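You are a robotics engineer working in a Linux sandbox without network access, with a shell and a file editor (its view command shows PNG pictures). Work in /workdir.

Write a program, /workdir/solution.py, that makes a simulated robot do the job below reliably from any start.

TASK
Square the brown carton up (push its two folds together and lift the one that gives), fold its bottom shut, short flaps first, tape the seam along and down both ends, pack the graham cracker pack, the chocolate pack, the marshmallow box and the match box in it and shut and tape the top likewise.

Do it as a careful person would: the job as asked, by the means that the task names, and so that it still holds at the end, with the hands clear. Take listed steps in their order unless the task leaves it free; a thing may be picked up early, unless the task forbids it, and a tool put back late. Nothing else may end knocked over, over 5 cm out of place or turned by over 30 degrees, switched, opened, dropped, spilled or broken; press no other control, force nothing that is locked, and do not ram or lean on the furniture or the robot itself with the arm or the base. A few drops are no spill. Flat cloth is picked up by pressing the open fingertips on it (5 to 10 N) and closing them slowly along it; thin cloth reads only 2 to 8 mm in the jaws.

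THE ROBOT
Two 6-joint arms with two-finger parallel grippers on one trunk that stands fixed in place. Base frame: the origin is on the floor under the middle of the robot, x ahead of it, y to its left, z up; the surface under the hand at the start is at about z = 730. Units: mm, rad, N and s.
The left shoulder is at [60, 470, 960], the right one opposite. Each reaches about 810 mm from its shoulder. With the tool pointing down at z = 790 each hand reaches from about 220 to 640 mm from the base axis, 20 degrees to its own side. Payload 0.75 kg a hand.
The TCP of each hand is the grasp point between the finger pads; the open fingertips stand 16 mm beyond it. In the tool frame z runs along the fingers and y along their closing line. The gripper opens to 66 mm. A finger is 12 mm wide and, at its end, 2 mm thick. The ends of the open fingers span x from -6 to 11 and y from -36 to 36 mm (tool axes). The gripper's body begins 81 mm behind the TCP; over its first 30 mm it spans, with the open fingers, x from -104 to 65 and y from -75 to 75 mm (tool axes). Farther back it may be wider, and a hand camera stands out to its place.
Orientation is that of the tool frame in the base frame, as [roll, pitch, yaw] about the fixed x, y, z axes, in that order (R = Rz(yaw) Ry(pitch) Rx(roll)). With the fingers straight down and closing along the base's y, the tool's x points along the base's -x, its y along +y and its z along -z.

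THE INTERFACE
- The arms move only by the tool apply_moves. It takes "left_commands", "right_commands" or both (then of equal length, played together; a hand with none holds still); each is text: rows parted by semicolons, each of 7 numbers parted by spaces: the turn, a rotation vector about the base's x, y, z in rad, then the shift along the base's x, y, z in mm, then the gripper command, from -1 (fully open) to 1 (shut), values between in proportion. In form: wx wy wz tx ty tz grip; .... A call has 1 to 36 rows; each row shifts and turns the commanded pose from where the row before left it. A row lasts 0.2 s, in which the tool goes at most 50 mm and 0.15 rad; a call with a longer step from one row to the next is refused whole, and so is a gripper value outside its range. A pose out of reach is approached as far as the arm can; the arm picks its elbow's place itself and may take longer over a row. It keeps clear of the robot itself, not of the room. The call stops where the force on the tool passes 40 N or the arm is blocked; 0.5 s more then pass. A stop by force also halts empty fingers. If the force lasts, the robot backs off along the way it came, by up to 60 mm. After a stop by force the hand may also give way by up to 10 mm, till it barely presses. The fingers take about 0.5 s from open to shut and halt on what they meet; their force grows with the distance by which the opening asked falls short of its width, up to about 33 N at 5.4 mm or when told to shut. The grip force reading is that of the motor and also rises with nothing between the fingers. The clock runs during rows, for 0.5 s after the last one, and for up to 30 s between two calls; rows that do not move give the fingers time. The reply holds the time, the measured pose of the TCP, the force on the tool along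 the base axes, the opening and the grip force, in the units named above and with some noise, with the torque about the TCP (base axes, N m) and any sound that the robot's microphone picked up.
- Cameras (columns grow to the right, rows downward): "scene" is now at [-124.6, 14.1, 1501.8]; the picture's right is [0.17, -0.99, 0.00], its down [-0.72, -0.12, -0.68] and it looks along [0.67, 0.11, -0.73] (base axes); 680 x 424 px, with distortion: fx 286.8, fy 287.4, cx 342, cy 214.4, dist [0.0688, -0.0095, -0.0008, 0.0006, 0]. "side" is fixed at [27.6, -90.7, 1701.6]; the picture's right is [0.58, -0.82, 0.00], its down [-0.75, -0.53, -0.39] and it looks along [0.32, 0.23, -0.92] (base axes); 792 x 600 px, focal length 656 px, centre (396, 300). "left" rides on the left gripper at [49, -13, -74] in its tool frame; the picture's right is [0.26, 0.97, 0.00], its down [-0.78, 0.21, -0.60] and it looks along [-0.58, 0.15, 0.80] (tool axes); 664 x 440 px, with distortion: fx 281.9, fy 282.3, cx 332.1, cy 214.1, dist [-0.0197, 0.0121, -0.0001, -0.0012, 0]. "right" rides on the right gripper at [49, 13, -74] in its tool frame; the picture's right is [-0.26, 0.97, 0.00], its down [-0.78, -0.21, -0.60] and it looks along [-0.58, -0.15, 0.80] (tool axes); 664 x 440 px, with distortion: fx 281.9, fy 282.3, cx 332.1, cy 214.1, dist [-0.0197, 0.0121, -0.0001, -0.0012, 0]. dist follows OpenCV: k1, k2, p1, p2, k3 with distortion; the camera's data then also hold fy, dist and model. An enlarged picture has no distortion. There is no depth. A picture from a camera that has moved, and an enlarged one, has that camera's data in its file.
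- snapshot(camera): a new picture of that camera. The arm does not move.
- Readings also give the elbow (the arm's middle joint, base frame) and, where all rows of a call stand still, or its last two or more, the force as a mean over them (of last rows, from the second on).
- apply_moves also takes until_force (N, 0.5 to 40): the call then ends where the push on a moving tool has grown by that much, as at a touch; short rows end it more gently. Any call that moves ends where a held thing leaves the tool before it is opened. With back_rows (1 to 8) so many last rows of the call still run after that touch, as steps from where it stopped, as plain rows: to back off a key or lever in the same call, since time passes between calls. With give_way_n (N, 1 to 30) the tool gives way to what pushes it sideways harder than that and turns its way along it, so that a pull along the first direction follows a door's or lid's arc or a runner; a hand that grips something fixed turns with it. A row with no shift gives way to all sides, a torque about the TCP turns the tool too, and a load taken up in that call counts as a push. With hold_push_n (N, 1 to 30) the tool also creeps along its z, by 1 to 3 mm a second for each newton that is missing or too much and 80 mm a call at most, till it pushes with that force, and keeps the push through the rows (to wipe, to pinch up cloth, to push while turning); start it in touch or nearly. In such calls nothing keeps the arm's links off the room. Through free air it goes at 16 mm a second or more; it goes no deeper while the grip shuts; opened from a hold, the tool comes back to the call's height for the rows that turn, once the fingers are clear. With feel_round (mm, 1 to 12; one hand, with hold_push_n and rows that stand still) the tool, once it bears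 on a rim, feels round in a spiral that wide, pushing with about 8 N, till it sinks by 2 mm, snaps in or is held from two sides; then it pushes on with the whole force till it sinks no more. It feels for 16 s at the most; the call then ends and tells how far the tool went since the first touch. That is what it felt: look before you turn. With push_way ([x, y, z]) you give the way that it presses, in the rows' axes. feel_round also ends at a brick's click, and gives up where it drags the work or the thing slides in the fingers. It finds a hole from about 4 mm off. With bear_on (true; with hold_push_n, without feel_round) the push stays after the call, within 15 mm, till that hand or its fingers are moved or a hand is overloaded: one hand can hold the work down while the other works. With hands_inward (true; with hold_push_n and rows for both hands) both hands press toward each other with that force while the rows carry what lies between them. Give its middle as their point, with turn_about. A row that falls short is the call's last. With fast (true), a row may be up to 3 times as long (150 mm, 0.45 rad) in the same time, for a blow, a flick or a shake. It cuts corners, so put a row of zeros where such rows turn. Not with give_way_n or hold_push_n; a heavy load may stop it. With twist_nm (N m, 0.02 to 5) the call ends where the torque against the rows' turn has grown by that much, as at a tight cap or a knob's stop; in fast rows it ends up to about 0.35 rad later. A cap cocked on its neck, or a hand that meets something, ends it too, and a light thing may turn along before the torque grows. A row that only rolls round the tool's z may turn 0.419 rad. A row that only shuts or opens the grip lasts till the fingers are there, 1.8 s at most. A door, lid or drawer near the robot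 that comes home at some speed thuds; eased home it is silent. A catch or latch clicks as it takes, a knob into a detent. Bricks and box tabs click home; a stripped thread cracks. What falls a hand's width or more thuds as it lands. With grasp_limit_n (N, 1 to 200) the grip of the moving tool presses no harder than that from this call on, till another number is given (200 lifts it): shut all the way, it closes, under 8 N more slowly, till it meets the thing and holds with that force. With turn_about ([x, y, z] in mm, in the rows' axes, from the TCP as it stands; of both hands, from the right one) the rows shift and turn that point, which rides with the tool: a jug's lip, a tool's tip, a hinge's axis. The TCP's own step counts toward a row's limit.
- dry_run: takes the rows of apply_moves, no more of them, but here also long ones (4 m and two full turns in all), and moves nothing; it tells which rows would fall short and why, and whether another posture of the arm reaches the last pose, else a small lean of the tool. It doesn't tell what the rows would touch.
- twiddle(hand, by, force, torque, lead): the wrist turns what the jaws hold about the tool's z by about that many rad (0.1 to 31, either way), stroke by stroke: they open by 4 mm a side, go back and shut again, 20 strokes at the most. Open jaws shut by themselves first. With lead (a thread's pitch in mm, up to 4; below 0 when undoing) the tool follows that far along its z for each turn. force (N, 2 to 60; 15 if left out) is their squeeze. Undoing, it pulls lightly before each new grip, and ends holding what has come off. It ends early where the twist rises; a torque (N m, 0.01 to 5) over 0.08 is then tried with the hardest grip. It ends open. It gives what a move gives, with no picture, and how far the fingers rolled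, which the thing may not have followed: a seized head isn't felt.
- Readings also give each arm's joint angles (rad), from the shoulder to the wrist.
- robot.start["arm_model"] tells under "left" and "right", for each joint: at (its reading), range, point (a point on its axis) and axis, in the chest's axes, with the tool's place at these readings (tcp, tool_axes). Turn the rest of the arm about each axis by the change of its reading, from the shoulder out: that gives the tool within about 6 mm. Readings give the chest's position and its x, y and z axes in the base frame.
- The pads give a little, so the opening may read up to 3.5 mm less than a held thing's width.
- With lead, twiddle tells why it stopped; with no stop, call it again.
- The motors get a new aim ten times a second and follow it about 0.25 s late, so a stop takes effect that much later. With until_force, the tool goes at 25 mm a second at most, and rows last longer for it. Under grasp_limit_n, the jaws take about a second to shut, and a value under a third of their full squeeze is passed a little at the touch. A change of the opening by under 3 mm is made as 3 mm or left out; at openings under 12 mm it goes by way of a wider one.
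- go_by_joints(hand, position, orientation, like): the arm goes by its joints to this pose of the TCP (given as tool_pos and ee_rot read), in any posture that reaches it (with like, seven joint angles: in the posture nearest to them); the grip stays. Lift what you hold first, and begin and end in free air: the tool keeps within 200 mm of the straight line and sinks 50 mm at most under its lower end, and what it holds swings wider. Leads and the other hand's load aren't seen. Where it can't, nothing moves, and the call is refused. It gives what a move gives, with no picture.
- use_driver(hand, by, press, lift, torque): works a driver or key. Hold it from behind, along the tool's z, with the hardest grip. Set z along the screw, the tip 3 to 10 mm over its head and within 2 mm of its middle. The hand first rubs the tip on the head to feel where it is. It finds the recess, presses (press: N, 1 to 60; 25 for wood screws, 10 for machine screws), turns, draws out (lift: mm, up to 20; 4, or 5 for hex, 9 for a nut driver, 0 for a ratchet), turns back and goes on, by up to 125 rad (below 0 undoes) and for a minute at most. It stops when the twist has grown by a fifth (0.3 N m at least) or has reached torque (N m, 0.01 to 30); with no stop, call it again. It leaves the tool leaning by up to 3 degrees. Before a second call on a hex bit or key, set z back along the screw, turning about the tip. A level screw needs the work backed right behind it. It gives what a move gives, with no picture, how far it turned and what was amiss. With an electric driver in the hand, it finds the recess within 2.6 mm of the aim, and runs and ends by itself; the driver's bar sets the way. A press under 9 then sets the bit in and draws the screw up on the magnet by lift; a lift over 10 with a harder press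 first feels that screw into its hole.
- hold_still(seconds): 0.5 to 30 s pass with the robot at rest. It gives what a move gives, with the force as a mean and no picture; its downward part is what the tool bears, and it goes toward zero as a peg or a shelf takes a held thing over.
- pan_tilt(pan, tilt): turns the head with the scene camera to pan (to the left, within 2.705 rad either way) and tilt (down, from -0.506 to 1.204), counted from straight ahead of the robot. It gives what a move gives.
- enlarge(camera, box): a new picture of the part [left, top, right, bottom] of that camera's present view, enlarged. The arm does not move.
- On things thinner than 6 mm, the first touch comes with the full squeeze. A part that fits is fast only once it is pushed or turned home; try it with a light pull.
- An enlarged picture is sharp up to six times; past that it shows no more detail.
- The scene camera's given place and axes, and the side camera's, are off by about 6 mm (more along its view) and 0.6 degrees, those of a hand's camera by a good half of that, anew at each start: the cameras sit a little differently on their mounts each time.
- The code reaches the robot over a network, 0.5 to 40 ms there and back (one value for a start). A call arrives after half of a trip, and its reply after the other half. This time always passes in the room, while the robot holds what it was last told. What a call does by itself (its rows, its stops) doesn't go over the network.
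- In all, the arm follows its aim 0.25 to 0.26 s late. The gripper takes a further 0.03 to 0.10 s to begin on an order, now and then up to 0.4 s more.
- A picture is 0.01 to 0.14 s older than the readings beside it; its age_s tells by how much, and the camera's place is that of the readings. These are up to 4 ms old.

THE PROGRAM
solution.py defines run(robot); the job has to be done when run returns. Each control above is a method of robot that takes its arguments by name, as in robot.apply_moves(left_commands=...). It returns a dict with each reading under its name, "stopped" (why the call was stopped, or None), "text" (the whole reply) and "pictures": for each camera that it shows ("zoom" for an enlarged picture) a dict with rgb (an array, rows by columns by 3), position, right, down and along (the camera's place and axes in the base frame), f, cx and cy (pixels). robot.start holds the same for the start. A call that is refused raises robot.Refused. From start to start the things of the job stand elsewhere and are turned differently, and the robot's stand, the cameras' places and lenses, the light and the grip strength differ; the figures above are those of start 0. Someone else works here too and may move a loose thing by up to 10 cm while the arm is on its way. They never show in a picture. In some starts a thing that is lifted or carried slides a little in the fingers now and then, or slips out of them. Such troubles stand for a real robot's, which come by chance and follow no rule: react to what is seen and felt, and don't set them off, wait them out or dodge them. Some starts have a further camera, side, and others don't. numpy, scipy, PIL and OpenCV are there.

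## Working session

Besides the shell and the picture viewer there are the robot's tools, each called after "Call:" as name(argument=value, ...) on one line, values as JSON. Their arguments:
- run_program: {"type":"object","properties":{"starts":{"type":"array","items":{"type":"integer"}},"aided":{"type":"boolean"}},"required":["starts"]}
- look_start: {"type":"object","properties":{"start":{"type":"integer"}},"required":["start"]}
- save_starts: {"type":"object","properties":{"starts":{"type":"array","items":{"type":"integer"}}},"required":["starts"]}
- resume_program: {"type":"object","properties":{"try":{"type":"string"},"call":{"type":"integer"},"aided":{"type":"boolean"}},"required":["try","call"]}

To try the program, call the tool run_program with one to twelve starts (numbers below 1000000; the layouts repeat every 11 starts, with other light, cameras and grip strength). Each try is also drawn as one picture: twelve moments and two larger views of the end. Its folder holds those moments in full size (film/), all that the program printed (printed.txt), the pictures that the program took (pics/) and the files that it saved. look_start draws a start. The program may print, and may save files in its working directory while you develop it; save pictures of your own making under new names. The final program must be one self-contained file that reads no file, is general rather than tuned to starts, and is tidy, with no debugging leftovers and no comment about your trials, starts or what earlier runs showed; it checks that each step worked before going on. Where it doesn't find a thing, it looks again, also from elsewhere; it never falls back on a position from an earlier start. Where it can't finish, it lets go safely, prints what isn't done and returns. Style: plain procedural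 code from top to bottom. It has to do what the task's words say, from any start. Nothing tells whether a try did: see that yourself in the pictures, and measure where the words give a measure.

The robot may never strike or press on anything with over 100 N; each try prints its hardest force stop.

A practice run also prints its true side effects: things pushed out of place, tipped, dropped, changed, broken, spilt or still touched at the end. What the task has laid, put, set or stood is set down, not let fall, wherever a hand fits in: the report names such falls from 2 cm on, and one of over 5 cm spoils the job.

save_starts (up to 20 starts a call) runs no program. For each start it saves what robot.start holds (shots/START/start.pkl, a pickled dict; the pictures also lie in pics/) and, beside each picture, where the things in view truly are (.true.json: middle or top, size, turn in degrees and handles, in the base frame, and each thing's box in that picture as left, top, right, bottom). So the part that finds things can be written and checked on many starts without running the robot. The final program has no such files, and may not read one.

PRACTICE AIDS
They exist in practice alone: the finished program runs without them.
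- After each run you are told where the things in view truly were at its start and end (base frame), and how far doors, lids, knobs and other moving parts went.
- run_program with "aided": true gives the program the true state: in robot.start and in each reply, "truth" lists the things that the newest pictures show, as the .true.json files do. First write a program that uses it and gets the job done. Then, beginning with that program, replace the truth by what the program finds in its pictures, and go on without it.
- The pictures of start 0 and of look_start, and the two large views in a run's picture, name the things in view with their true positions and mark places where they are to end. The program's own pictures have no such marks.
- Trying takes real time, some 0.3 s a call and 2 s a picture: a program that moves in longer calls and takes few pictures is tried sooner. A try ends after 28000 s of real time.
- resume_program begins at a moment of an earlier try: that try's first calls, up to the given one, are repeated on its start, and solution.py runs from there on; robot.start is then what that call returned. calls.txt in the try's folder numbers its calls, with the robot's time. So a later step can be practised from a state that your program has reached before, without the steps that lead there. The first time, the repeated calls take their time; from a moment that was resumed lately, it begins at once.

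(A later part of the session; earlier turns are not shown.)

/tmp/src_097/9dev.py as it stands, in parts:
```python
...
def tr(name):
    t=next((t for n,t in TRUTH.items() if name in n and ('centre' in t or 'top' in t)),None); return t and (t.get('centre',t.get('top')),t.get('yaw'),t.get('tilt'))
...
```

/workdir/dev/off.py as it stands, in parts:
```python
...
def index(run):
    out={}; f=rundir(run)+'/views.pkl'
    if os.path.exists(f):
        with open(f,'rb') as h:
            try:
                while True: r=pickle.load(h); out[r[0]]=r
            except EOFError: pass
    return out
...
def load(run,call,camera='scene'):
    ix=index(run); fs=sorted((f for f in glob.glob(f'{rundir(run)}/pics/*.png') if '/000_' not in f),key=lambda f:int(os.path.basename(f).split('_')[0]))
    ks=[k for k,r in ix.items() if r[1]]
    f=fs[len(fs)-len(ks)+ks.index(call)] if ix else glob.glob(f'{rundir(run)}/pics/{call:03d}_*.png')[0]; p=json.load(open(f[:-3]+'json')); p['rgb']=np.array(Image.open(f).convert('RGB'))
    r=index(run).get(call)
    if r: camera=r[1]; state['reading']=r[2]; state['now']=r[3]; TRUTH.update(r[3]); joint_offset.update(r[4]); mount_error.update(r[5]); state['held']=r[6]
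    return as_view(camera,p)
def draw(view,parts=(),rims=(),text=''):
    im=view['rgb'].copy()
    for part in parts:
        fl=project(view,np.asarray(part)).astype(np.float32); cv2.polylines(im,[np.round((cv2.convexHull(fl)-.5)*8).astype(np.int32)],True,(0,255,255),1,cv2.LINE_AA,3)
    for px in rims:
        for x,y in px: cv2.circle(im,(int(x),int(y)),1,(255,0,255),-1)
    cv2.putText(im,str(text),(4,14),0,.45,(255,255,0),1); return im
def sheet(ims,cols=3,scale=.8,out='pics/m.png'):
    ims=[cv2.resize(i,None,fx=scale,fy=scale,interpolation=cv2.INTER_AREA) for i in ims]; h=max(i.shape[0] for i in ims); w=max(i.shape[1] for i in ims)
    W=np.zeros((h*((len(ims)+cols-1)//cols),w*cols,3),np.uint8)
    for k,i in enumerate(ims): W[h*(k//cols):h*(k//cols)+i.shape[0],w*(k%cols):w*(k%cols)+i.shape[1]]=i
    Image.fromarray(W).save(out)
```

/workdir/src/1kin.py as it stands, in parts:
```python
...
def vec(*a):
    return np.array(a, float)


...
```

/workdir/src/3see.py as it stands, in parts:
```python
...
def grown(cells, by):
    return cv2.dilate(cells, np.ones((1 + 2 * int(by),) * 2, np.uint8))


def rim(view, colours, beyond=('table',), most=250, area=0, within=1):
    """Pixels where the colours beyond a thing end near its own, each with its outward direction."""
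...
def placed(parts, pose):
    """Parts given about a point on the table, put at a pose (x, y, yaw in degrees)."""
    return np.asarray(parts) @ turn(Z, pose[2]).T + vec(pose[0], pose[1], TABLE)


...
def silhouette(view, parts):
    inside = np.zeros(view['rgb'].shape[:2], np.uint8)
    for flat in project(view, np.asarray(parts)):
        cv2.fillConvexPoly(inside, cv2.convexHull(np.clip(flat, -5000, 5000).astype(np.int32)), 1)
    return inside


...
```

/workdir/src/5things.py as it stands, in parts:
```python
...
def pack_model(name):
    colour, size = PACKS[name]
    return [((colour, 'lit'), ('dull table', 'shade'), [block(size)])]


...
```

```bash
cd /workdir; for s in 19 20 22 26 27; do echo "## $s"; grep -B4 -A3 "TROUBLE" runs/098_start$s/log.txt | grep -v "locate scene" | cut -c1-230; done; grep -A4 "graham" runs/098_start27/log.txt | head -12 | cut -c1-200;  grep -A4 "graham" runs/098_start17/log.txt | head -8 | cut -c1-200; grep -h -B1 -A1 "   to " runs/098*/log.txt | grep -v "^--" | cut -c1-110 | paste - - - | awk '{$1=$1};1' | sed 's/took l tip[^g]*//' | cut -c1-150
```

```text
## 19
   pinched r tip[315.7 -97.3 959. ] err[-0.7  0.2 -1. ] F[ 2.  2. -0.] gap2.5
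   box scene [ 365.5 -119.4  -11.7] [0.9 0.5 0.3] [151, 151] 418 1 true [ 370. -122.] -11 rbf=79
   box scene [ 365.2 -119.   -12.1] [0.8 0.5 0.4] [176, 176] 462 1 true [ 370. -122.] -11 lbf=87 lw=88 rbf=79 rw=88
   30 l tip[422.6 -55.8 969.2] err[32.5 19.3  4.8] F[-0. 27.  5.] gap0.0 r tip[ 381.1 -186.1  966.5] err[ 10.7 -16.3   2.1] F[ -8. -29.   8.] gap0.0
   TROUBLE Trouble('the long flaps jam') need:118 < fold_long:1266 < fold_flaps:1290
   T trouble C[388, -34, 861] yaw168 tilt90 bbf=18 fbf=14 lbf=87 rbf=80 lw=90 btf=-2 ftf=4
   box scene [357.3 -72.1  -0.5] [0.7 0.5 0.4] [136, 136] 420 1 true [360. -73.] 0 bbf=4
   box scene [357.3 -72.1  -0.2] [0.7 0.5 0.3] [49, 53, 51, 51, 136, 136, 65, 135, 53, 137, 67, 68] 420 1 true [360. -73.] 0 bbf=4
--
   pinched r tip[334.8 -76.7 961.4] err[-0.5  1.7  1.4] F[-2. -3.  1.] gap2.5
   box scene [ 365.1 -122.3  -13. ] [0.7 0.8 0.5] [119, 124] 415 3 true [ 370. -122.] -12 bbf=6 btf=3 rbf=82
   box scene [ 364.9 -122.4  -13.1] [0.6 0.6 0.4] [176, 176] 442 3 true [ 370. -122.] -12 bbf=6 btf=3 fbf=3 lbf=87 lw=88 rbf=82 rw=88
   30 l tip[413.  -67.4 968.6] err[22.4 11.2  4.1] F[ 1. 17.  4.] gap0.0 r tip[ 370.1 -178.6  966.7] err[ 1.2 -5.9  2.3] F[-11. -16.   7.] gap0.0
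   TROUBLE Trouble('the long flaps jam') need:118 < fold_long:1266 < fold_flaps:1290
   T trouble C[384, -42, 861] yaw167 tilt90 bbf=30 fbf=17 lbf=87 rbf=83 lw=91 btf=3
   box scene [390.2 -98.   -4.4] [0.7 0.8 0.6] [127, 127] 450 2 true [392. -96.] -4 bbf=13
   box scene [390.2 -98.4  -4.8] [0.8 0.7 0.5] [61, 91, 50, 131, 127, 127, 127, 127, 57, 104, 104, 104] 450 2 true [392. -96.] -4 bbf=13
--
   pinched r tip[ 374.7 -117.1  858.7] err[ 1.6  0.1 -1.2] F[-3. -1.  1.] gap2.5
   box scene [372.9  -5.3   0.6] [0.5 0.4 0.2] [237, 237] 466 0 true [372. -10.] 1 
   locate left purple [370.4 323.2  92.3] [0.3 0.3 0.4] 210 [67.  0.  0.]
   locate left purple [346.5 322.5  91.6] [ 1.4 20.   1.7] 61 [14. 75.  4.]
   TROUBLE Trouble('a thing is not where it was') need:118 < take:841 < stow:1653
   T trouble C[371, 72, 782] yaw1 tilt90 ftf=-54 fbf=90 rbf=90 lbf=90 lw=89 bbf=90
   chocolate pack [348.1 235.8  91.6] ([351.0, 231.0, 743.0], -88.0, 0)
--
   graham cracker pack [273.3 264.5  90. ] ([275.0, 259.0, 750.0], -89.0, 0)
   box scene [372.9  -5.2   0.6] [0.5 0.4 0.2] [239, 239] 461 0 true [372. -10.] 1 
   locate left green [274.  258.5  89.5] [0.4 1.2 0.9] 76 [25. 23.  0.]
   TROUBLE Trouble('a thing is not where it was') need:118 < take:841 < stow:1653
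   T trouble C[371, 71, 782] yaw1 tilt90 ftf=-54 fbf=90 lw=89 lbf=90 rbf=90 bbf=90
   graham cracker pack [273.2 264.5  90. ] ([275.0, 259.0, 750.0], -89.0, 0)
## 20
   match box [536.3  76.   76.3] ([540.0, 73.0, 743.0], 76.0, 0)
   locate left yellow [537.5  74.9  76.3] [0.3 0.3 0.6] 146 [94.  0.  0.]
   locate left yellow [530.2  61.5  75.5] [1.9 7.  1.8] 71 [34. 63.  5.]
   TROUBLE Trouble('a thing is not where it was') need:118 < take:841 < fetch:928
   T trouble C[338, 14, 732] yaw-93 tilt0 lw=2
   match box [515.6  10.3  76.2] ([518.0, 8.0, 743.0], 76.0, 0)
## 22
   box scene [373.6  -6.3   0.5] [0.6 0.4 0.2] [208, 208] 410 0 true [366. -11.] 0 
   locate left green [295.7 341.2 109.1] [0.3 0.4 0.4] 185 [28.  3.  0.]
   locate left green [295.8 341.3 108.8] [0.2 0.4 0.3] 171 [46.  1.  0.]
   took l tip[299.9 334.4 754.7] err[1.5 0.7 1.7] F[ 2. -1. -3.] gap0.0
   TROUBLE Trouble('the fingers missed their grip') need:118 < take:851 < stow:1653
   T trouble C[366, 71, 782] yaw0 tilt90 ftf=-54 fbf=90 lbf=90 lw=89 rbf=90 bbf=90
   graham cracker pack [237.7 277.3 107. ] ([236.0, 275.0, 750.0], -73.0, 0)
   locate left green [237.5 277.6 107.4] [0.5 1.1 0.6] 48 [22. 36.  0.]
   TROUBLE Trouble('a thing is not where it was') need:118 < take:841 < fetch:928 < stow:1642
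   T trouble C[366, 71, 782] yaw0 tilt90 ftf=-54 lw=89 fbf=90 lbf=90 rbf=90 bbf=90
   graham cracker pack [237.6 277.6 107. ] ([236.0, 275.0, 750.0], -73.0, 0)
## 26
   pinched r tip[310.5 -91.4 959.8] err[ 0.2 -0.8 -0.2] F[ 3.  4. -1.] gap2.3
   box scene [ 371.2 -118.9  -12. ] [1.3 0.4 0.2] [169, 169] 378 1 true [ 367. -121.] -12 rbf=85
   box scene [ 371.6 -119.1  -12. ] [1.  0.4 0.2] [177, 177] 387 1 true [ 367. -121.] -12 lbf=67 lw=88 rbf=85 rw=88
   30 l tip[445.6 -42.3 967. ] err[49.7 32.4  2.6] F[ 4. 27.  4.] gap0.0 r tip[ 379.3 -184.3  956.3] err[  3.4 -15.1  -8.1] F[-13. -25.   1.] gap0.0
   TROUBLE Trouble('the long flaps jam') need:118 < fold_long:1266 < fold_flaps:1290
   T trouble C[411, -20, 861] yaw158 tilt90 bbf=3 fbf=11 lbf=68 rbf=85 lw=92
   STOP stopped in row 1 (left hand): the arm was blocked (hand on something outside); the commanded pose is now the measured one [[-0.74, 0.57, 1.22, -0.66, 0.72, 1.01], [0.38, 0.08, 2.01, 0.96, 0.93, -1.67]]
   box scene [392.9 -94.2 -10.6] [0.6 0.4 0.3] [177, 177] 485 2 true [385. -97.] -10 
--
   chocolate pack [440.9 352.8  89.4] ([434.0, 351.0, 743.0], -90.0, 0)
   box scene [371.1  -1.2  -0.1] [0.5 0.4 0.2] [299, 299] 421 0 true [362.  -3.] 0 
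   locate left purple [440.8 347.6  89.8] [0.3 0.8 0.5] 113 [76.  0.  0.]
   locate left purple [433.2 347.7  88.9] [ 0.7 20.   0.7] 98 [45. 45.  0.]
   TROUBLE Trouble('a thing is not where it was') need:118 < take:841 < stow:1653
   T trouble C[362, 79, 782] yaw0 tilt90 ftf=-51 fbf=90 rbf=90 lbf=90 lw=90 bbf=90
   chocolate pack [433.8 424.1  89.4] ([426.0, 423.0, 743.0], -90.0, 0)
## 27
   tape [ 14   3   1   1   2   1   1   2   1   2   2   2   1   2   2   2   3   2   2   2   2   2   3   2   5   1   1   4   1   2   1   2   1   4   1   2   1   2  70  76  79  77  78  76  77  77  78  77  77  78  78  77  78  78
  76  80 148]
   tape [ 1  1  2  1  3 70 77 81 79 83 83]
   tape [21  9  8  8  9  9 13 13 13 15 15]
   TROUBLE Trouble('a part of the seam is bare') need:118
   T trouble C[389, -33, 861] yaw169 tilt90 bbf=90 rbf=90 snap
   box scene [ 369.6 -115.5  -11.5] [0.7 0.6 0.4] [129, 129] 485 1 true [ 373. -113.] -11 bbf=90 rbf=90
   holding l tip[ 323.1 -114.3  918.8] err[-2.5 -7.8 22.3] F[-2.  1. 15.] gap65.9
   graham cracker pack [227.6 273.9 100.7] ([233.0, 279.0, 750.0], -79.0, 0)
   locate left green [230.  277.1  99. ] [1.2 0.4 1.8] 89 [21.  0.  0.]
   locate left green [228.2 277.1  98.3] [2.3 0.5 2.2] 71 [38.  0.  0.]
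   took l tip[228.2 269.9 749.9] err[-1.2  0.8  1. ] F[ 2. -3.  0.] gap58.6
   to [280. 430.  90.] grip [ 0.   0.3 -1. ]
--
   graham cracker pack [284.8 426.3 103. ] ([281.0, 429.0, 763.0], -86.0, 12)
   locate scene pink [483.1 379.4  45.6] [0.8 0.7 0.8] 192 [94.  0.  0.]
   marshmallow box [483.1 379.4  45.6] ([490.0, 386.0, 751.0], -136.0, 0)
== insist(square) call 112 t 177.2
   flat [395.7 139.4 -79.8] [400.  145.3 -80.   -1.    0. ]
--
   graham cracker pack [252.7 257.8  93.6] ([253.0, 255.0, 750.0], -87.0, 0)
   locate left green [250.4 257.5  93.7] [0.4 0.5 0.6] 94 [19. 10.  0.]
   locate left green [250.1 258.9  93.7] [0.2 0.4 0.3] 166 [30.  2.  0.]
   took l tip[251.4 249.9 751.8] err[ 0.8 -0.9  0.3] F[ 2. -3.  0.] gap54.8
   to [280. 410.  90.] grip [ 0.   0.1 -1. ]
--
   graham cracker pack [285.  408.5  89.6] ([285.0, 406.0, 750.0], -90.0, 0)
   locate scene pink [469.3 341.1  86.2] [0.9 0.9 1.6] 118 [95.  0.  0.]
gap58.2 to [280. 450. 90.] grip [ 0. 0.3 -1. ] STOP stopped in row 4 (left hand): the held thing left the tool; the commanded pose is now the measured
gap54.8 to [280. 410. 90.] grip [ 0. 0.1 -1. ] locate scene green [285. 408.5 89.6] [0.5 0.6 0.8] 146 [74. 3. 0.]
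gap48.3 to [460. 230. 90.] grip [-0.5 -0.1 -0.9] locate scene yellow [460.6 229.9 89.7] [0.9 1. 1.9] 78 [86. 0. 0.]
gap49.9 to [400. 390. 90.] grip [ 0. 0. -1.] locate scene purple [402.7 392.1 90.8] [0.7 0.8 1. ] 95 [60. 1. 0.]
gap47.0 to [540. 230. 180.] grip [ 0. 0. -1.] locate scene yellow [545.8 230.5 178.6] [1.4 0.7 1.4] 125 [83. 0. 0.]
gap56.3 to [340. 270. 90.] grip [ 0. 0.2 -1. ] locate scene green [344.1 273.3 90. ] [0.6 0.7 0.9] 123 [72. 2. 0.]
gap47.2 to [600. 370. 90.] grip [-0.3 0. -0.9] locate scene yellow [595.8 371.4 89.7] [1.6 1.2 3.2] 76 [88. 1. 0.]
gap49.8 to [340. 230. 90.] grip [ 0. 0. -1.] locate scene purple [343.5 234.1 90.3] [0.5 0.6 0.7] 155 [61. 2. 0.]
gap47.0 to [560. 190. 180.] grip [-0.2 0. -1. ] locate scene yellow [559.3 191.6 -1.7] [1.3 0.9 1.6] 96 [73. 0. 0.]
gap58.0 to [460. 230. 0.] grip [ 0. -0.2 -1. ] STOP stopped in row 7 (left hand): the held thing left the tool; the commanded pose is now the measured
gap60.1 to [600. 410. 0.] grip [ 0. -0.3 -1. ] STOP stopped in row 5 (left hand): the held thing left the tool; the commanded pose is now the measured
gap59.8 to [600. 410. 0.] grip [ 0. -0.3 -1. ] STOP stopped in row 4 (left hand): the held thing left the tool; the commanded pose is now the measured
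gap50.0 to [440. 350. 90.] grip [ 0. 0. -1.] locate scene purple [439.5 353.9 90.1] [0.7 0.8 1. ] 90 [58. 3. 0.]
gap47.5 to [440. 230. 90.] grip [-0.3 -0.1 -0.9] locate scene yellow [442. 233.9 91.8] [0.9 1. 1.6] 103 [29. 0. 0.]
gap49.9 to [440. 350. 90.] grip [ 0. 0. -1.] locate scene purple [441.1 352.8 89.5] [0.8 1.2 1.2] 81 [69. 0. 0.]
gap48.1 to [440. 230. 0.] grip [ 0. -0.1 -1. ] locate scene yellow [440.3 231.5 177.8] [1. 0.8 1.4] 118 [79. 0. 0.]
gap58.6 to [280. 430. 90.] grip [ 0. 0.3 -1. ] locate scene green [284.8 426.3 103. ] [0.6 1. 1. ] 130 [72. 3. 0.]
gap48.3 to [600. 330. 90.] grip [ 0. -0.1 -1. ] locate scene yellow [597.2 333.2 89.3] [1.2 1. 2.4] 129 [85. 0. 0.]
gap47.9 to [600. 350. 0.] grip [ 0.5 -0.1 -0.9] locate scene yellow [606.7 348.1 175.2] [1.4 0.9 1.7] 109 [78. 1. 0.]
```

```bash
cd /workdir; cat > /tmp/g.py <<'E'
exec(open('/workdir/dev/off.py').read())
ims=[]
for run,n in (('098_start16',(10,11,12,13)),('098_start24',(-2,-1))):
    ix=index(run); ks=[k for k,r in ix.items() if r[1]=='left']
    for i in n:
        v=load(run,ks[i]); name='graham cracker pack' if '16' in run else 'marshmallow box'; m=pack_model(name); t=tr(name); pose=vec(*t[0][:2],t[1]); parts=placed(m[0][2],pose); ins=silhouette(v,parts)
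        ims.append(draw(v,parts,[rim(v,m[0][0],m[0][1],area=.4*ins.sum(),within=grown(ins,40))[0]],f'{run} {ks[i]} {pose}'))
sheet(ims,3,.75)
E
python3 /tmp/g.py
```

```text
(no output)
```

View /workdir/pics/m.png

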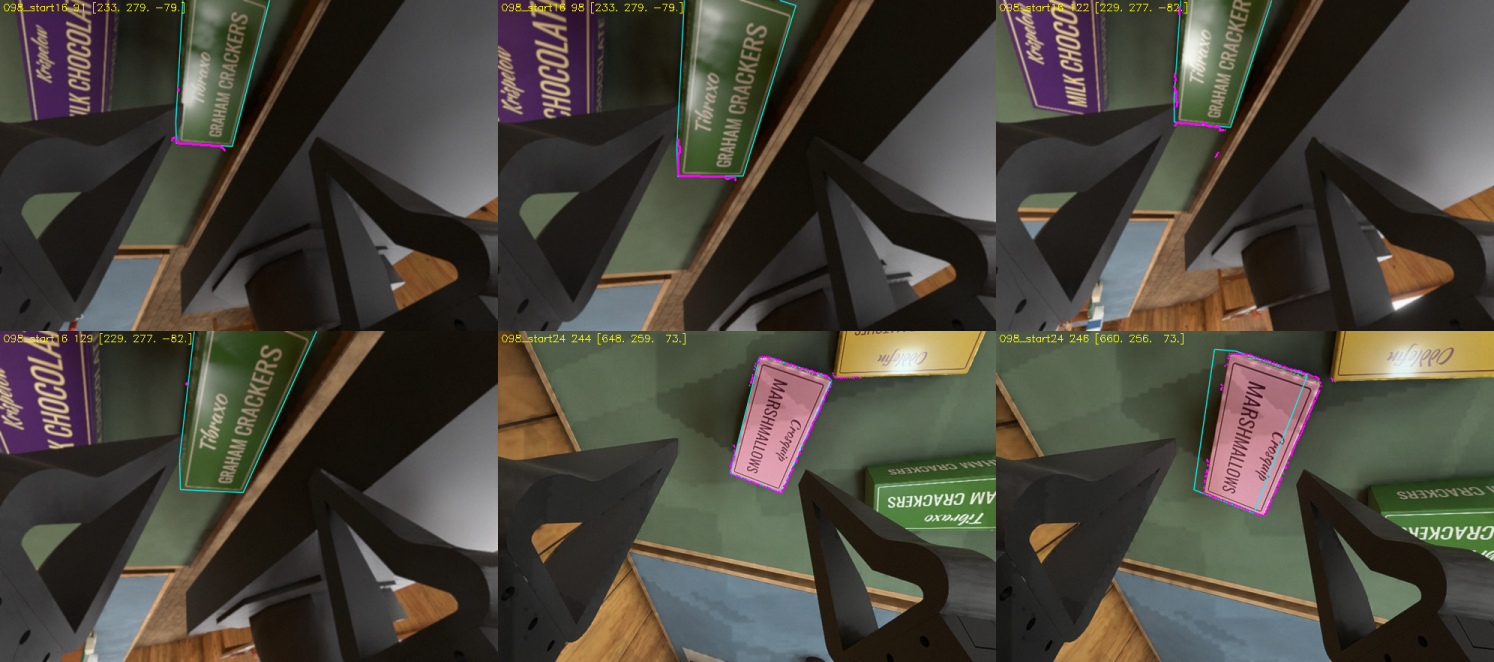

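```bash
cd /workdir; wc -l src/*.py; cat src/5things.py
```

```text
  102 src/1kin.py
  313 src/2core.py
  229 src/3see.py
  116 src/4survey.py
  180 src/5things.py
  161 src/6square.py
  189 src/7flaps.py
  216 src/8atape.py
  112 src/8bturn.py
   81 src/8cpack.py
   27 src/8drun.py
   76 src/9dev.py
 1802 total


# ---------------------------------------------------------------- the gun and the packs on the table

PACKS = {'chocolate pack': ('purple', vec(125, 50, 26)), 'match box': ('yellow', vec(85, 48, 26)),
         'graham cracker pack': ('green', vec(125, 55, 40)), 'marshmallow box': ('pink', vec(105, 56, 42))}
HUB, ROLLER = vec(34.5, 7.5, 29), vec(141.5, -50.5, 29)
RING = [vec(np.cos(a), np.sin(a), 0) for a in np.linspace(0, 2 * np.pi, 20, endpoint=False)]
HANDLE = [[x, -18 + y * b, 29 + z * c] for x in (-152, -27) for b, c in ((11, 11), (5, 17)) for y in (-1, 1) for z in (-1, 1)]
# A model lists the colours, those it may border on and the convex parts of each of a thing's pieces.
GUN = [(('roll',), ('table', 'paper'), [[HUB + 54.5 * r + z * Z for r in RING for z in (-24, 24)]]),
       (('red',), ('roll',), [[HUB + 37 * r + z * Z for r in RING for z in (23, 24)]]),
       (('red',), ('table', 'card'), [HANDLE])]
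GUN_DOCK, PACKING_STATION = vec(470, -455, 55), vec(375, -5, 0)
# A grip is the fingertips' place and the tool's orientation in the thing's own frame.
SHOVE_GRIP = vec(-60, -18, 13), DOWN
WORK_GRIP = vec(-60, -18, 15), turn(Y, -45) @ DOWN @ turn(Z, 180)


def locate(model, view, guess):
    """The pose of a thing that lies near a guess; None if it is not there."""
    rims = []
    for k, (colours, beyond, parts) in enumerate(model):
        inside = silhouette(view, placed(parts, guess))
        rims.append((view, k, *rim(view, colours, beyond, area=0.4 * inside.sum() * ('lit' in colours), within=grown(inside, 40))))
    fits = [fit_outlines(rims, lambda pose: [placed(parts, pose) for *_, parts in model], guess + turn(Z, guess[2]) @ Y * aside, (20, 20, 10))
            for aside in (0, -7, 7)]
    pose, doubt, count = max(fits, key=lambda fit: fit[2])
    (colour, *_), _, body = model[-1]
    inside, own = silhouette(view, placed(body, pose)), tidied(mask(view, colour), 3)
    area = max(inside.sum(), 1)
    past_ends = silhouette(view, placed(np.array(body) * vec(1.35, 1, 1), pose)) & ~grown(inside, 2 + 0.03 * area ** 0.5)
    filled, spilt = (own & inside).sum() / area, (own & past_ends).sum() / area
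    empty = (stretches(view, ('dull table',), 0.4 * area) & inside).sum() / area
    note('   locate', view['camera'], colour, pose, doubt, count, np.round(100 * vec(filled, empty, spilt)))
    there = filled > 0.12 and empty < 0.18 and (spilt < 0.025 or model is GUN)
    return pose if there and doubt.max() < 3.5 and count > 50 else None


def find_gun():
    for view in looks(vec(480, -420, TABLE), 700):
        patches = blobs(view, 'red', 45, fill=3)[:4]
        hubs = [middle for middle, long, short, _ in patches if 55 < short and long < 100]
        handles = [middle for middle, long, short, _ in patches if long > 70]
        for hub, handle in ((a, b) for a in hubs for b in handles if 80 < np.linalg.norm(a - b) < 170):
            yaw = np.degrees(np.arctan2(*(hub - handle)[::-1])) - 11
            pose = locate(GUN, view, np.r_[hub - (turn(Z, yaw) @ HUB)[:2], yaw])
            if pose is not None:
                return pose
    raise Trouble('the tape gun is not in sight')


def pack_model(name):
    colour, size = PACKS[name]
    return [((colour, 'lit'), ('dull table', 'shade'), [block(size)])]


def find_pack(name):
    """A pack's pose on the table, and the view that shows it."""
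    colour, size = PACKS[name]
    for view in looks(vec(440, 200, TABLE), 850):
        for middle, _, _, yaw in blobs(view, colour, size[2] / 2)[:2]:
            for more in (0, 30, -30, 90):
                pose = locate(pack_model(name), view, np.r_[middle, yaw + more])
                if pose is not None:
                    return pose, view
    raise Trouble('the %s is not in sight' % name)


def gripping(pose, grip, height=0.):
    return placed(grip[0], pose) + height * Z, turn(Z, pose[2]) @ grip[1]


def take(hand, model, pose, grip, width, squeeze, like=None):
    """Look closely at a thing, from ever nearer, and shut the fingers on it. Returns its pose."""
    jaws(**{hand: 66})
    for height in (110, 65, 65, 65):
        travel(hand, gripping(pose, grip, height), like)
        settle(hand)
        before, pose = pose, locate(model, hand_view(hand), pose)
        need(pose is not None, 'a thing is not where it was')
        if height < 100 and np.abs(pose - before).max() < 4:
            break
    go(hand, gripping(pose, grip, 36), step=15)
    settle(hand, within=0.7)
    for height in (24, 12, 0):
        need(go(hand, gripping(pose, grip, height), step=6) and lag(hand)[2] > -5, 'the fingers came down on something')
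    settle(hand)
    jaws(**{hand: 0}, grasp_limit_n=squeeze)
    rep('   took', hand)
    need(abs(gap(hand) - width) < 5, 'the fingers missed their grip')
    return pose


def let_go(hand, opening=66):
    jaws(**{hand: opening}, grasp_limit_n=FULL_SQUEEZE)
    shift(hand, 80 * Z, step=15)


def shove_gun(goal):
    """Slide the gun over the table to a pose, and note where it came from."""
    for _ in range(3):
        pose = find_gun()
        if 'gun home' in state and np.all(np.abs(pose - goal) < (20, 20, 8)):
            return
        pose = take('right', GUN, pose, SHOVE_GRIP, 22, FULL_SQUEEZE)
        note('   gun', pose, tr('tape gun'))
        state.setdefault('gun home', pose)
        go('right', [gripping(pose + (goal - pose) * part, SHOVE_GRIP, 1) for part in np.linspace(0, 1, 7)[1:]], step=12)
        settle('right', within=2)
        let_go('right')
        park('right')
    raise Trouble('the tape gun does not stay where it is put')


def pack_grips(pose, size, leans=(0,), rolls=(0,)):
    """Grips across a pack's width that the left hand can reach, the most upright first."""
    tilts = sorted(((lean, roll) for lean in leans for roll in rolls), key=lambda tilt: abs(tilt[0]) + 3 * abs(tilt[1]))
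    attitudes = [turn(Y, lean) @ turn(X, roll) @ DOWN @ turn(Z, flip) for lean, roll in tilts for flip in (0, 180)]
    grips = [(vec(8 * R[0, 0], 0, min(size[2] - 14, 23 - 15 * abs(R[2, 1]))), R) for R in attitudes]
    farther = pose + 14 * unit(np.r_[pose[:2] - SHOULDER['left'][:2], 0])

    def reachable(grip):
        postures = [posture('left', gripping(at, grip, height)) for at in (pose, farther) for height in (0, 110)]
        return all(q is not None for q in postures) and not on_deck(hand_points('left', postures[0] - joint_offset['left']) - 3 * X)

    return list(filter(reachable, grips))


def packing_grips(pose, size, margin=0):
    """Upright grips on a pack that keep the hand off the carton, as it stands open for packing."""
    bulk = placed(0 * Z, PACKING_STATION), X, vec(LENGTH / 2 + 5, WIDTH / 2 + 58, HEIGHT + FLAP) + margin
    return [grip for grip in pack_grips(pose, size)
            if not touches(bulk, gripping(pose, grip)[0] + (HAND_POINTS - TIP * Z) @ gripping(pose, grip)[1].T)]


def carry(name, pose, grip, way, step):
    """Take a pack that was picked up at a pose along a way; if it meets something, put it back."""
    def held():
        return abs(gap('left') - PACKS[name][1][1]) < 6

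    try:
        need(go('left', way, step) and held(), 'the %s did not get to its place' % name)
    except Trouble:
        p, R = aim('left')
        if held():
            go('left', [(vec(p[0], p[1], TABLE + 200), R), gripping(pose, grip, 175), gripping(pose, grip, 2)], step=12)
        raise


def fetch(name):
    """Move a pack that lies in the carton's way, or too far off or too near for an upright grip, to a free place."""
    size = PACKS[name][1]
    for _ in range(3):
        pose, view = find_pack(name)
        note('  ', name, pose, tr(name))
        if packing_grips(pose, size):
            return pose
        spots = [vec(x, y, pose[2] + (yaw - pose[2] + 90) % 180 - 90) for x in range(280, 620, 20) for y in range(170, 470, 20) for yaw in (0, 90)]
        spots = [spot for spot in spots if packing_grips(spot, size, 10)
                 and share(view, placed([block(size * vec(1, 1, 0) + vec(24, 36, 1))], spot), 'table') > 0.95]
        ways = ((grip, spot) for grip in pack_grips(pose, size, range(-30, 31, 10), (0, -6, 6, -11, 11, -16, 16, -20, 20))
                for spot in sorted(spots, key=lambda spot: np.linalg.norm(spot - pose))
                if plan({'left': [gripping(pose, grip, 70), gripping(spot, grip, 70), gripping(spot, grip)]}, 30,
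                        {'left': posture('left', gripping(pose, grip))}))
        grip, spot = next(ways, (None, None))
        need(grip, 'there is no way to move the ' + name)
        pose = take('left', pack_model(name), pose, grip, size[1], PACK_SQUEEZE)
        note('   to', spot, 'grip', grip[1][:, 2])
        carry(name, pose, grip, [gripping(pose, grip, 70), gripping(spot, grip, 70), gripping(spot, grip, 12)], 15)
        go('left', gripping(spot, grip, 1), step=5)
        let_go('left')
        park('left')
    raise Trouble('the %s does not stay where it is put' % name)


def make_room():
    insist(shove_gun, GUN_DOCK)
    for name in PACKS:
        insist(fetch, name)
```

```bash
cd /workdir; cat src/2core.py; cat src/8drun.py; cat dev/steps.txt
```

```text
# ---------------------------------------------------------------- moving the arms

TABLE, LEAFLET_FOOT = 730., 590.
DOWN = np.diag([-1., 1., -1.])
state = {}


class Trouble(Exception):
    """A step cannot be done."""


def need(condition, trouble):
    if not condition:
        raise Trouble(trouble)


def frame(z, y):
    """Tool orientation with the fingers along z, closing as nearly along y as can be."""
    z = unit(z)
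    y = unit(y - z * (y @ z))
    return np.column_stack([np.cross(y, z), y, z])


def leaning(toward, degrees):
    """Finger direction: down, with the tips ahead in a level direction."""
    return -Z * np.cos(np.radians(degrees)) + toward * np.sin(np.radians(degrees))


def read_pose(hand):
    """The TCP's pose as the motors tell it."""
    reading = state['reading']
    return np.array(reading[hand + '_tool_pos']), Rotation.from_euler('xyz', reading[hand + '_ee_rot']).as_matrix()


def read_joints(hand):
    rough = np.array(state['reading'][hand + '_joint angles'])[[0, 1, 3, 4, 5, 6]] * JOINT_SIGN[hand]
    fine = inverse(hand, *read_pose(hand), rough)
    return rough if fine is None or np.abs(fine - rough).max() > 0.01 else fine


def joints(hand):
    return read_joints(hand) + joint_offset[hand]


def tip_pose(hand):
    """Where the fingertips' end is, and the tool's orientation."""
    p, R = forward(hand, joints(hand))
    return p + TIP * R[:, 2], R


def tip(hand):
    return tip_pose(hand)[0]


def force(hand):
    return np.array(state['reading'][hand + '_contact_force'])


def gap(hand):
    return state['reading'][hand + '_finger_gap']


def aim(hand):
    """The fingertip pose that the hand was last sent to."""
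    p, R = forward(hand, state[hand]['q'])
    return p + TIP * R[:, 2], R


def lag(hand):
    """How far the fingertips are held back from their aim."""
    return aim(hand)[0] - tip(hand)


def with_play(hand):
    """The joint command that brings a joint to its aim against friction and sag."""
    arm = state[hand]
    q = arm['q']
    p, R = forward(hand, q)
    elbow = UPPER_ARM * np.sin(q[1] + ELBOW_LEAN) / 100
    load = np.linalg.norm((p - 100 * R[:, 2] - SHOULDER[hand])[:2]) / 100
    up = vec(3.5, 11.5 - 4.9 * elbow - 0.4 * load, -1.5, 4, 10, 4) / 1000
    down = vec(-3, -9.5 - 6.5 * elbow - 4 * load, -19, -4, 0, -4) / 1000
    command = q - joint_offset[hand] + arm['trim'] + (up + down) / 2 + arm['way'] * (up - down) / 2
    return np.clip(command, JOINT_LOW, JOINT_HIGH)


def next_rows(hands):
    """The rows that take the hands' commanded poses to their joint commands."""
    steps = {}
    for hand in hands:
        arm = state[hand]
        p, R = forward(hand, with_play(hand))
        steps[hand] = np.r_[rotvec(R @ arm['sent'][1].T), p - arm['sent'][0]]
        arm['sent'] = p, R
    count = 1 + int(max(max(np.linalg.norm(s[:3]) / 0.148, np.linalg.norm(s[3:]) / 49) for s in steps.values()))
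    return {hand: [' '.join('%.5f' % v for v in np.r_[s / count, np.clip(1 - state[hand]['gap'] / 33, -1, 1)])] * count
            for hand, s in steps.items()}


def take_over(hand):
    """Give the hand a known commanded pose, where it has come to rest."""
    p, R = read_pose(hand)
    p = p + 3 * Z + 5 * X * on_deck(p + HAND_POINTS @ R.T + 6 * X)
    try:
        state['reading'] = state['robot'].go_by_joints(hand=hand, position=list(p), orientation=list(state['reading'][hand + '_ee_rot']),
                                                       like=list(state['reading'][hand + '_joint angles']))
    except state['robot'].Refused:
        pass
    state[hand].update(q=joints(hand), way=np.zeros(6), trim=np.zeros(6), sent=(p, R))


def send(rows, **options):
    """Play rows for one or both hands; True unless the robot stopped them."""
    for first in range(0, len(next(iter(rows.values()))), 36):
        commands = {hand + '_commands': ';'.join(r[first:first + 36]) for hand, r in rows.items()}
        state['reading'] = state['robot'].apply_moves(**commands, **options)
        state['rips'] += sum(line.count('rip') for line in state['reading']['text'].splitlines() if line.startswith('heard'))
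        if state['reading']['stopped'] or 'out of reach' in state['reading']['text']:
            note('   STOP', state['reading']['stopped'] or [l[:200] for l in state['reading']['text'].splitlines() if 'out of reach' in l], [np.round(joints(h), 2).tolist() for h in rows])
            state['halted'] = state['reading']['stopped']
            for hand in HANDS:
                take_over(hand)
            return False
    return True


def plan(paths, step, start=None):
    """Joint angles, row by row, along straight lines through fingertip poses; None if out of reach."""
    q = {hand: state[hand]['q'] if start is None else start[hand] for hand in paths}
    planned = {hand: [] for hand in paths}
    for k in range(max(len(path) for path in paths.values())):
        legs, count = {}, 1
        for hand, path in paths.items():
            p, R = forward(hand, q[hand])
            p = p + TIP * R[:, 2]
            goal, attitude = path[min(k, len(path) - 1)]
            legs[hand] = p, R, goal - p, rotvec(attitude @ R.T)
            count = max(count, np.linalg.norm(goal - p) / step, np.linalg.norm(legs[hand][3]) * 330 / step)
        count = int(np.ceil(count - 1e-3))
        for hand, (p, R, shift, spin) in legs.items():
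            for part in np.arange(1, count + 1) / count:
                attitude = rotation(spin * part) @ R
                reached = follow(hand, p + shift * part, attitude, q[hand])
                if reached is None:
                    note('   unreachable', hand, p + shift * part, attitude[:, 2], np.round(q[hand], 2).tolist()) if start is None and (step < 30 or len(paths) > 1) else 0
                    return None
                q[hand] = reached
                planned[hand].append(reached)
    return planned


def play(planned, tries=3):
    """Go through planned postures; where the arm merely fell short of one, go on from the next."""
    rows = {hand: [] for hand in planned}
    for postures in zip(*planned.values()):
        for hand, q in zip(planned, postures):
            arm = state[hand]
            change = q - arm['q']
            arm['way'] = np.clip(arm['way'] + change / 0.001, -1, 1)
            arm['trim'] = arm['trim'] * np.exp(-np.abs(change).max() / 0.5)
            arm['q'] = q
        for hand, more in next_rows(planned).items():
            rows[hand] += more
    if send(rows):
        return True
    if state['halted'] or tries == 1:
        return False
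    reached = np.argmin(sum(np.abs(np.array(planned[hand]) - joints(hand)).sum(axis=1) for hand in planned))
    return play({hand: postures[reached + 1:] or postures[-1:] for hand, postures in planned.items()}, tries - 1)


def move(left=None, right=None, step=30.):
    """Move one or both hands through fingertip poses (position, orientation), in step with each other."""
    paths = {hand: path if isinstance(path, list) else [path]
             for hand, path in zip(HANDS, (left, right)) if path is not None}
    planned = plan(paths, step)
    need(planned, 'a pose is out of reach')
    return play(planned)


def go(hand, path, step=30.):
    return move(**{hand: path}, step=step)


def shift(hand, by, step=30.):
    p, R = aim(hand)
    return go(hand, (p + by, R), step)


def settle(*hands, within=1.0):
    """Trim the joint commands of free hands till the tips read where they were sent."""
    for _ in range(5):
        astray = [hand for hand in hands if np.linalg.norm(tip(hand) - aim(hand)[0]) > within]
        for hand in astray:
            arm = state[hand]
            error = np.clip(arm['q'] - joints(hand), -0.03, 0.03)
            off = np.abs(error) > vec(1, 1, 1.3, 3, 2.5, 8) * within / 1000
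            onward = error * arm['way'] > 0
            arm['trim'] = arm['trim'] + off * error * np.where(onward, 0.9, 0.4)
            arm['way'] = np.where(off, np.sign(error), arm['way'])
        if not astray or not send(next_rows(astray)):
            return


def creep(ways, most, give=4., step=2.):
    """Advance hands, each along its own way, till they bear on something; whether all did."""
    for _ in range(int(most / step)):
        if not move(**{hand: (aim(hand)[0] + step * way, aim(hand)[1]) for hand, way in ways.items()}):
            return False
        ways = {hand: way for hand, way in ways.items() if lag(hand) @ way < give}
        if not ways:
            return True
    return False


def raised(pose, height):
    return pose[0] + height * Z, pose[1]


def together(poses):
    """Paths for both hands from a list of poses for both."""
    return {hand: [pose[hand] for pose in poses] for hand in HANDS}


def jaws(left=None, right=None, **options):
    """Set the openings, in mm."""
    openings = {hand: opening for hand, opening in zip(HANDS, (left, right)) if opening is not None}
    for hand, opening in openings.items():
        state[hand]['gap'] = opening
    return send(next_rows(openings), **options)


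def posture(hand, pose, like=None):
    """Joint angles for a fingertip pose, with the wrist bent its usual way; None if out of reach."""
    p, R = pose
    return inverse(hand, p - TIP * R[:, 2], R, like)


def ease(hand, pose):
    """How far, in rad, the joints are from their limits and the elbow from straight at a pose; 0 if out of reach."""
    q = posture(hand, pose)
    return 0 if q is None else min((q - JOINT_LOW).min(), (JOINT_HIGH - q).min(), q[2] - 0.4)


def blend(start, goal):
    """Postures, row by row, along a line in joint space; while the wrist passes through straight, the other joints wait."""
    stops = [start, goal]
    if start[4] * goal[4] < 0:
        straight = start + (goal - start) * start[4] / (start[4] - goal[4])
        stops[1:1] = [np.r_[straight[:4], 0.25 * np.sign(q[4]), straight[5]] for q in stops]
    return [q for a, b in zip(stops, stops[1:])
            for q in np.linspace(a, b, 2 + int(np.abs((b - a) * vec(15, 15, 12, 8, 8, 8)).max()))[1:]]


def swing(hand, pose, like=None):
    """Go through free air to a fingertip pose, along a line in joint space."""
    goal = posture(hand, pose, like)
    need(goal is not None, 'a pose is out of reach')
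    return play({hand: blend(state[hand]['q'], goal)})


def begin(robot):
    state.update(robot=robot, reading=robot.start, rips=0,
                 full={hand: [0, 0, *robot.start['pictures'][hand]['rgb'].shape[1::-1]] for hand in HANDS})
    for hand in HANDS:
        state[hand] = {'gap': 66. if gap(hand) > 63 else max(gap(hand) - 8, 0)}
        take_over(hand)


def touches(bulk, points):
    """Whether any point is in or close to an upright block: the middle of its foot, its way and its extents."""
    middle, way, size = bulk
    local = (points - middle) @ np.column_stack([way, np.cross(Z, way), Z])
    return np.any(np.all(np.abs(local) < size + 12, axis=1))


def hand_points(hand, q):
    p, R = forward(hand, q)
    return p + HAND_POINTS @ R.T


def clear(hand, postures):
    """Whether the hand stays off the carton, and well above the table, in all these postures."""
    for q in postures:
        hull = hand_points(hand, q)
        if np.any(hull[:, 2] < TABLE + 68) or on_deck(hull):
            return False
        if np.any((hull[:, 0] > LEAFLET_FOOT + 0.7 * (hull[:, 2] - TABLE)) & (np.abs(hull[:, 1] + 90) < 300)):
            return False
        if 'bulk' in state and touches(state['bulk'], hull):
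            return False
    return True


def climb(hand, q, height):
    """Postures that raise the hand from one by a height: straight up if it can, else from the shoulder."""
    p, R = forward(hand, q)
    planned = plan({hand: [(p + TIP * R[:, 2] + height * Z, R)]}, 30., {hand: q})
    return [q] + (planned[hand] if planned else blend(q, q - vec(0, height / 450, 0, 0, 0, 0)))


def travel(hand, pose, like=None):
    """Go to a fingertip pose, over the carton and the things on the table."""
    goal = posture(hand, pose, like)
    need(goal is not None, 'a pose is out of reach')
    rises, sinks = ([climb(hand, q, height) if height else [q] for height in range(0, 300, 40)] for q in (state[hand]['q'], goal))
    for rise, sink in sorted(((a, b) for a in rises for b in sinks), key=lambda ends: len(ends[0]) + len(ends[1])):
        across = blend(rise[-1], sink[-1])
        if clear(hand, across):
            return need(play({hand: rise[1:] + across + sink[-2::-1]}), 'the %s hand was stopped on its way' % hand)
    raise Trouble('the %s hand finds no free way' % hand)


# ---------------------------------------------------------------- the job

def tidy_up():
    withdraw()
    if 'gun home' in state:
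        insist(shove_gun, state['gun home'])


def run(robot):
    job = [('taking stock', survey), ('making room', make_room), ('squaring the carton up', square),
           ('standing it up', stand_up), ('folding the bottom shut', fold_flaps), ('taping the bottom', tape_seam),
           ('turning it over', turn_over), ('packing it', pack), ('folding the top shut', fold_flaps),
           ('taping the top', tape_seam)]
    begin(robot)
    try:
        while job:
            job[0][1]()
            del job[0]
        print('The carton is packed, shut and taped.')
    except (Trouble, robot.Refused) as trouble:
        print('Stopped, as %s. Not done: %s.' % (trouble, ', '.join(name for name, _ in job)))
    try:
        tidy_up()
    except (Trouble, robot.Refused) as trouble:
        print('Not done: putting the tape gun back, as %s.' % trouble)
survey make_room insist(square) insist(stand_up) insist(fold_flaps) tape_seam turn_over pack insist(*[fold_flaps]) tape_seam(*[]) tidy_up
```

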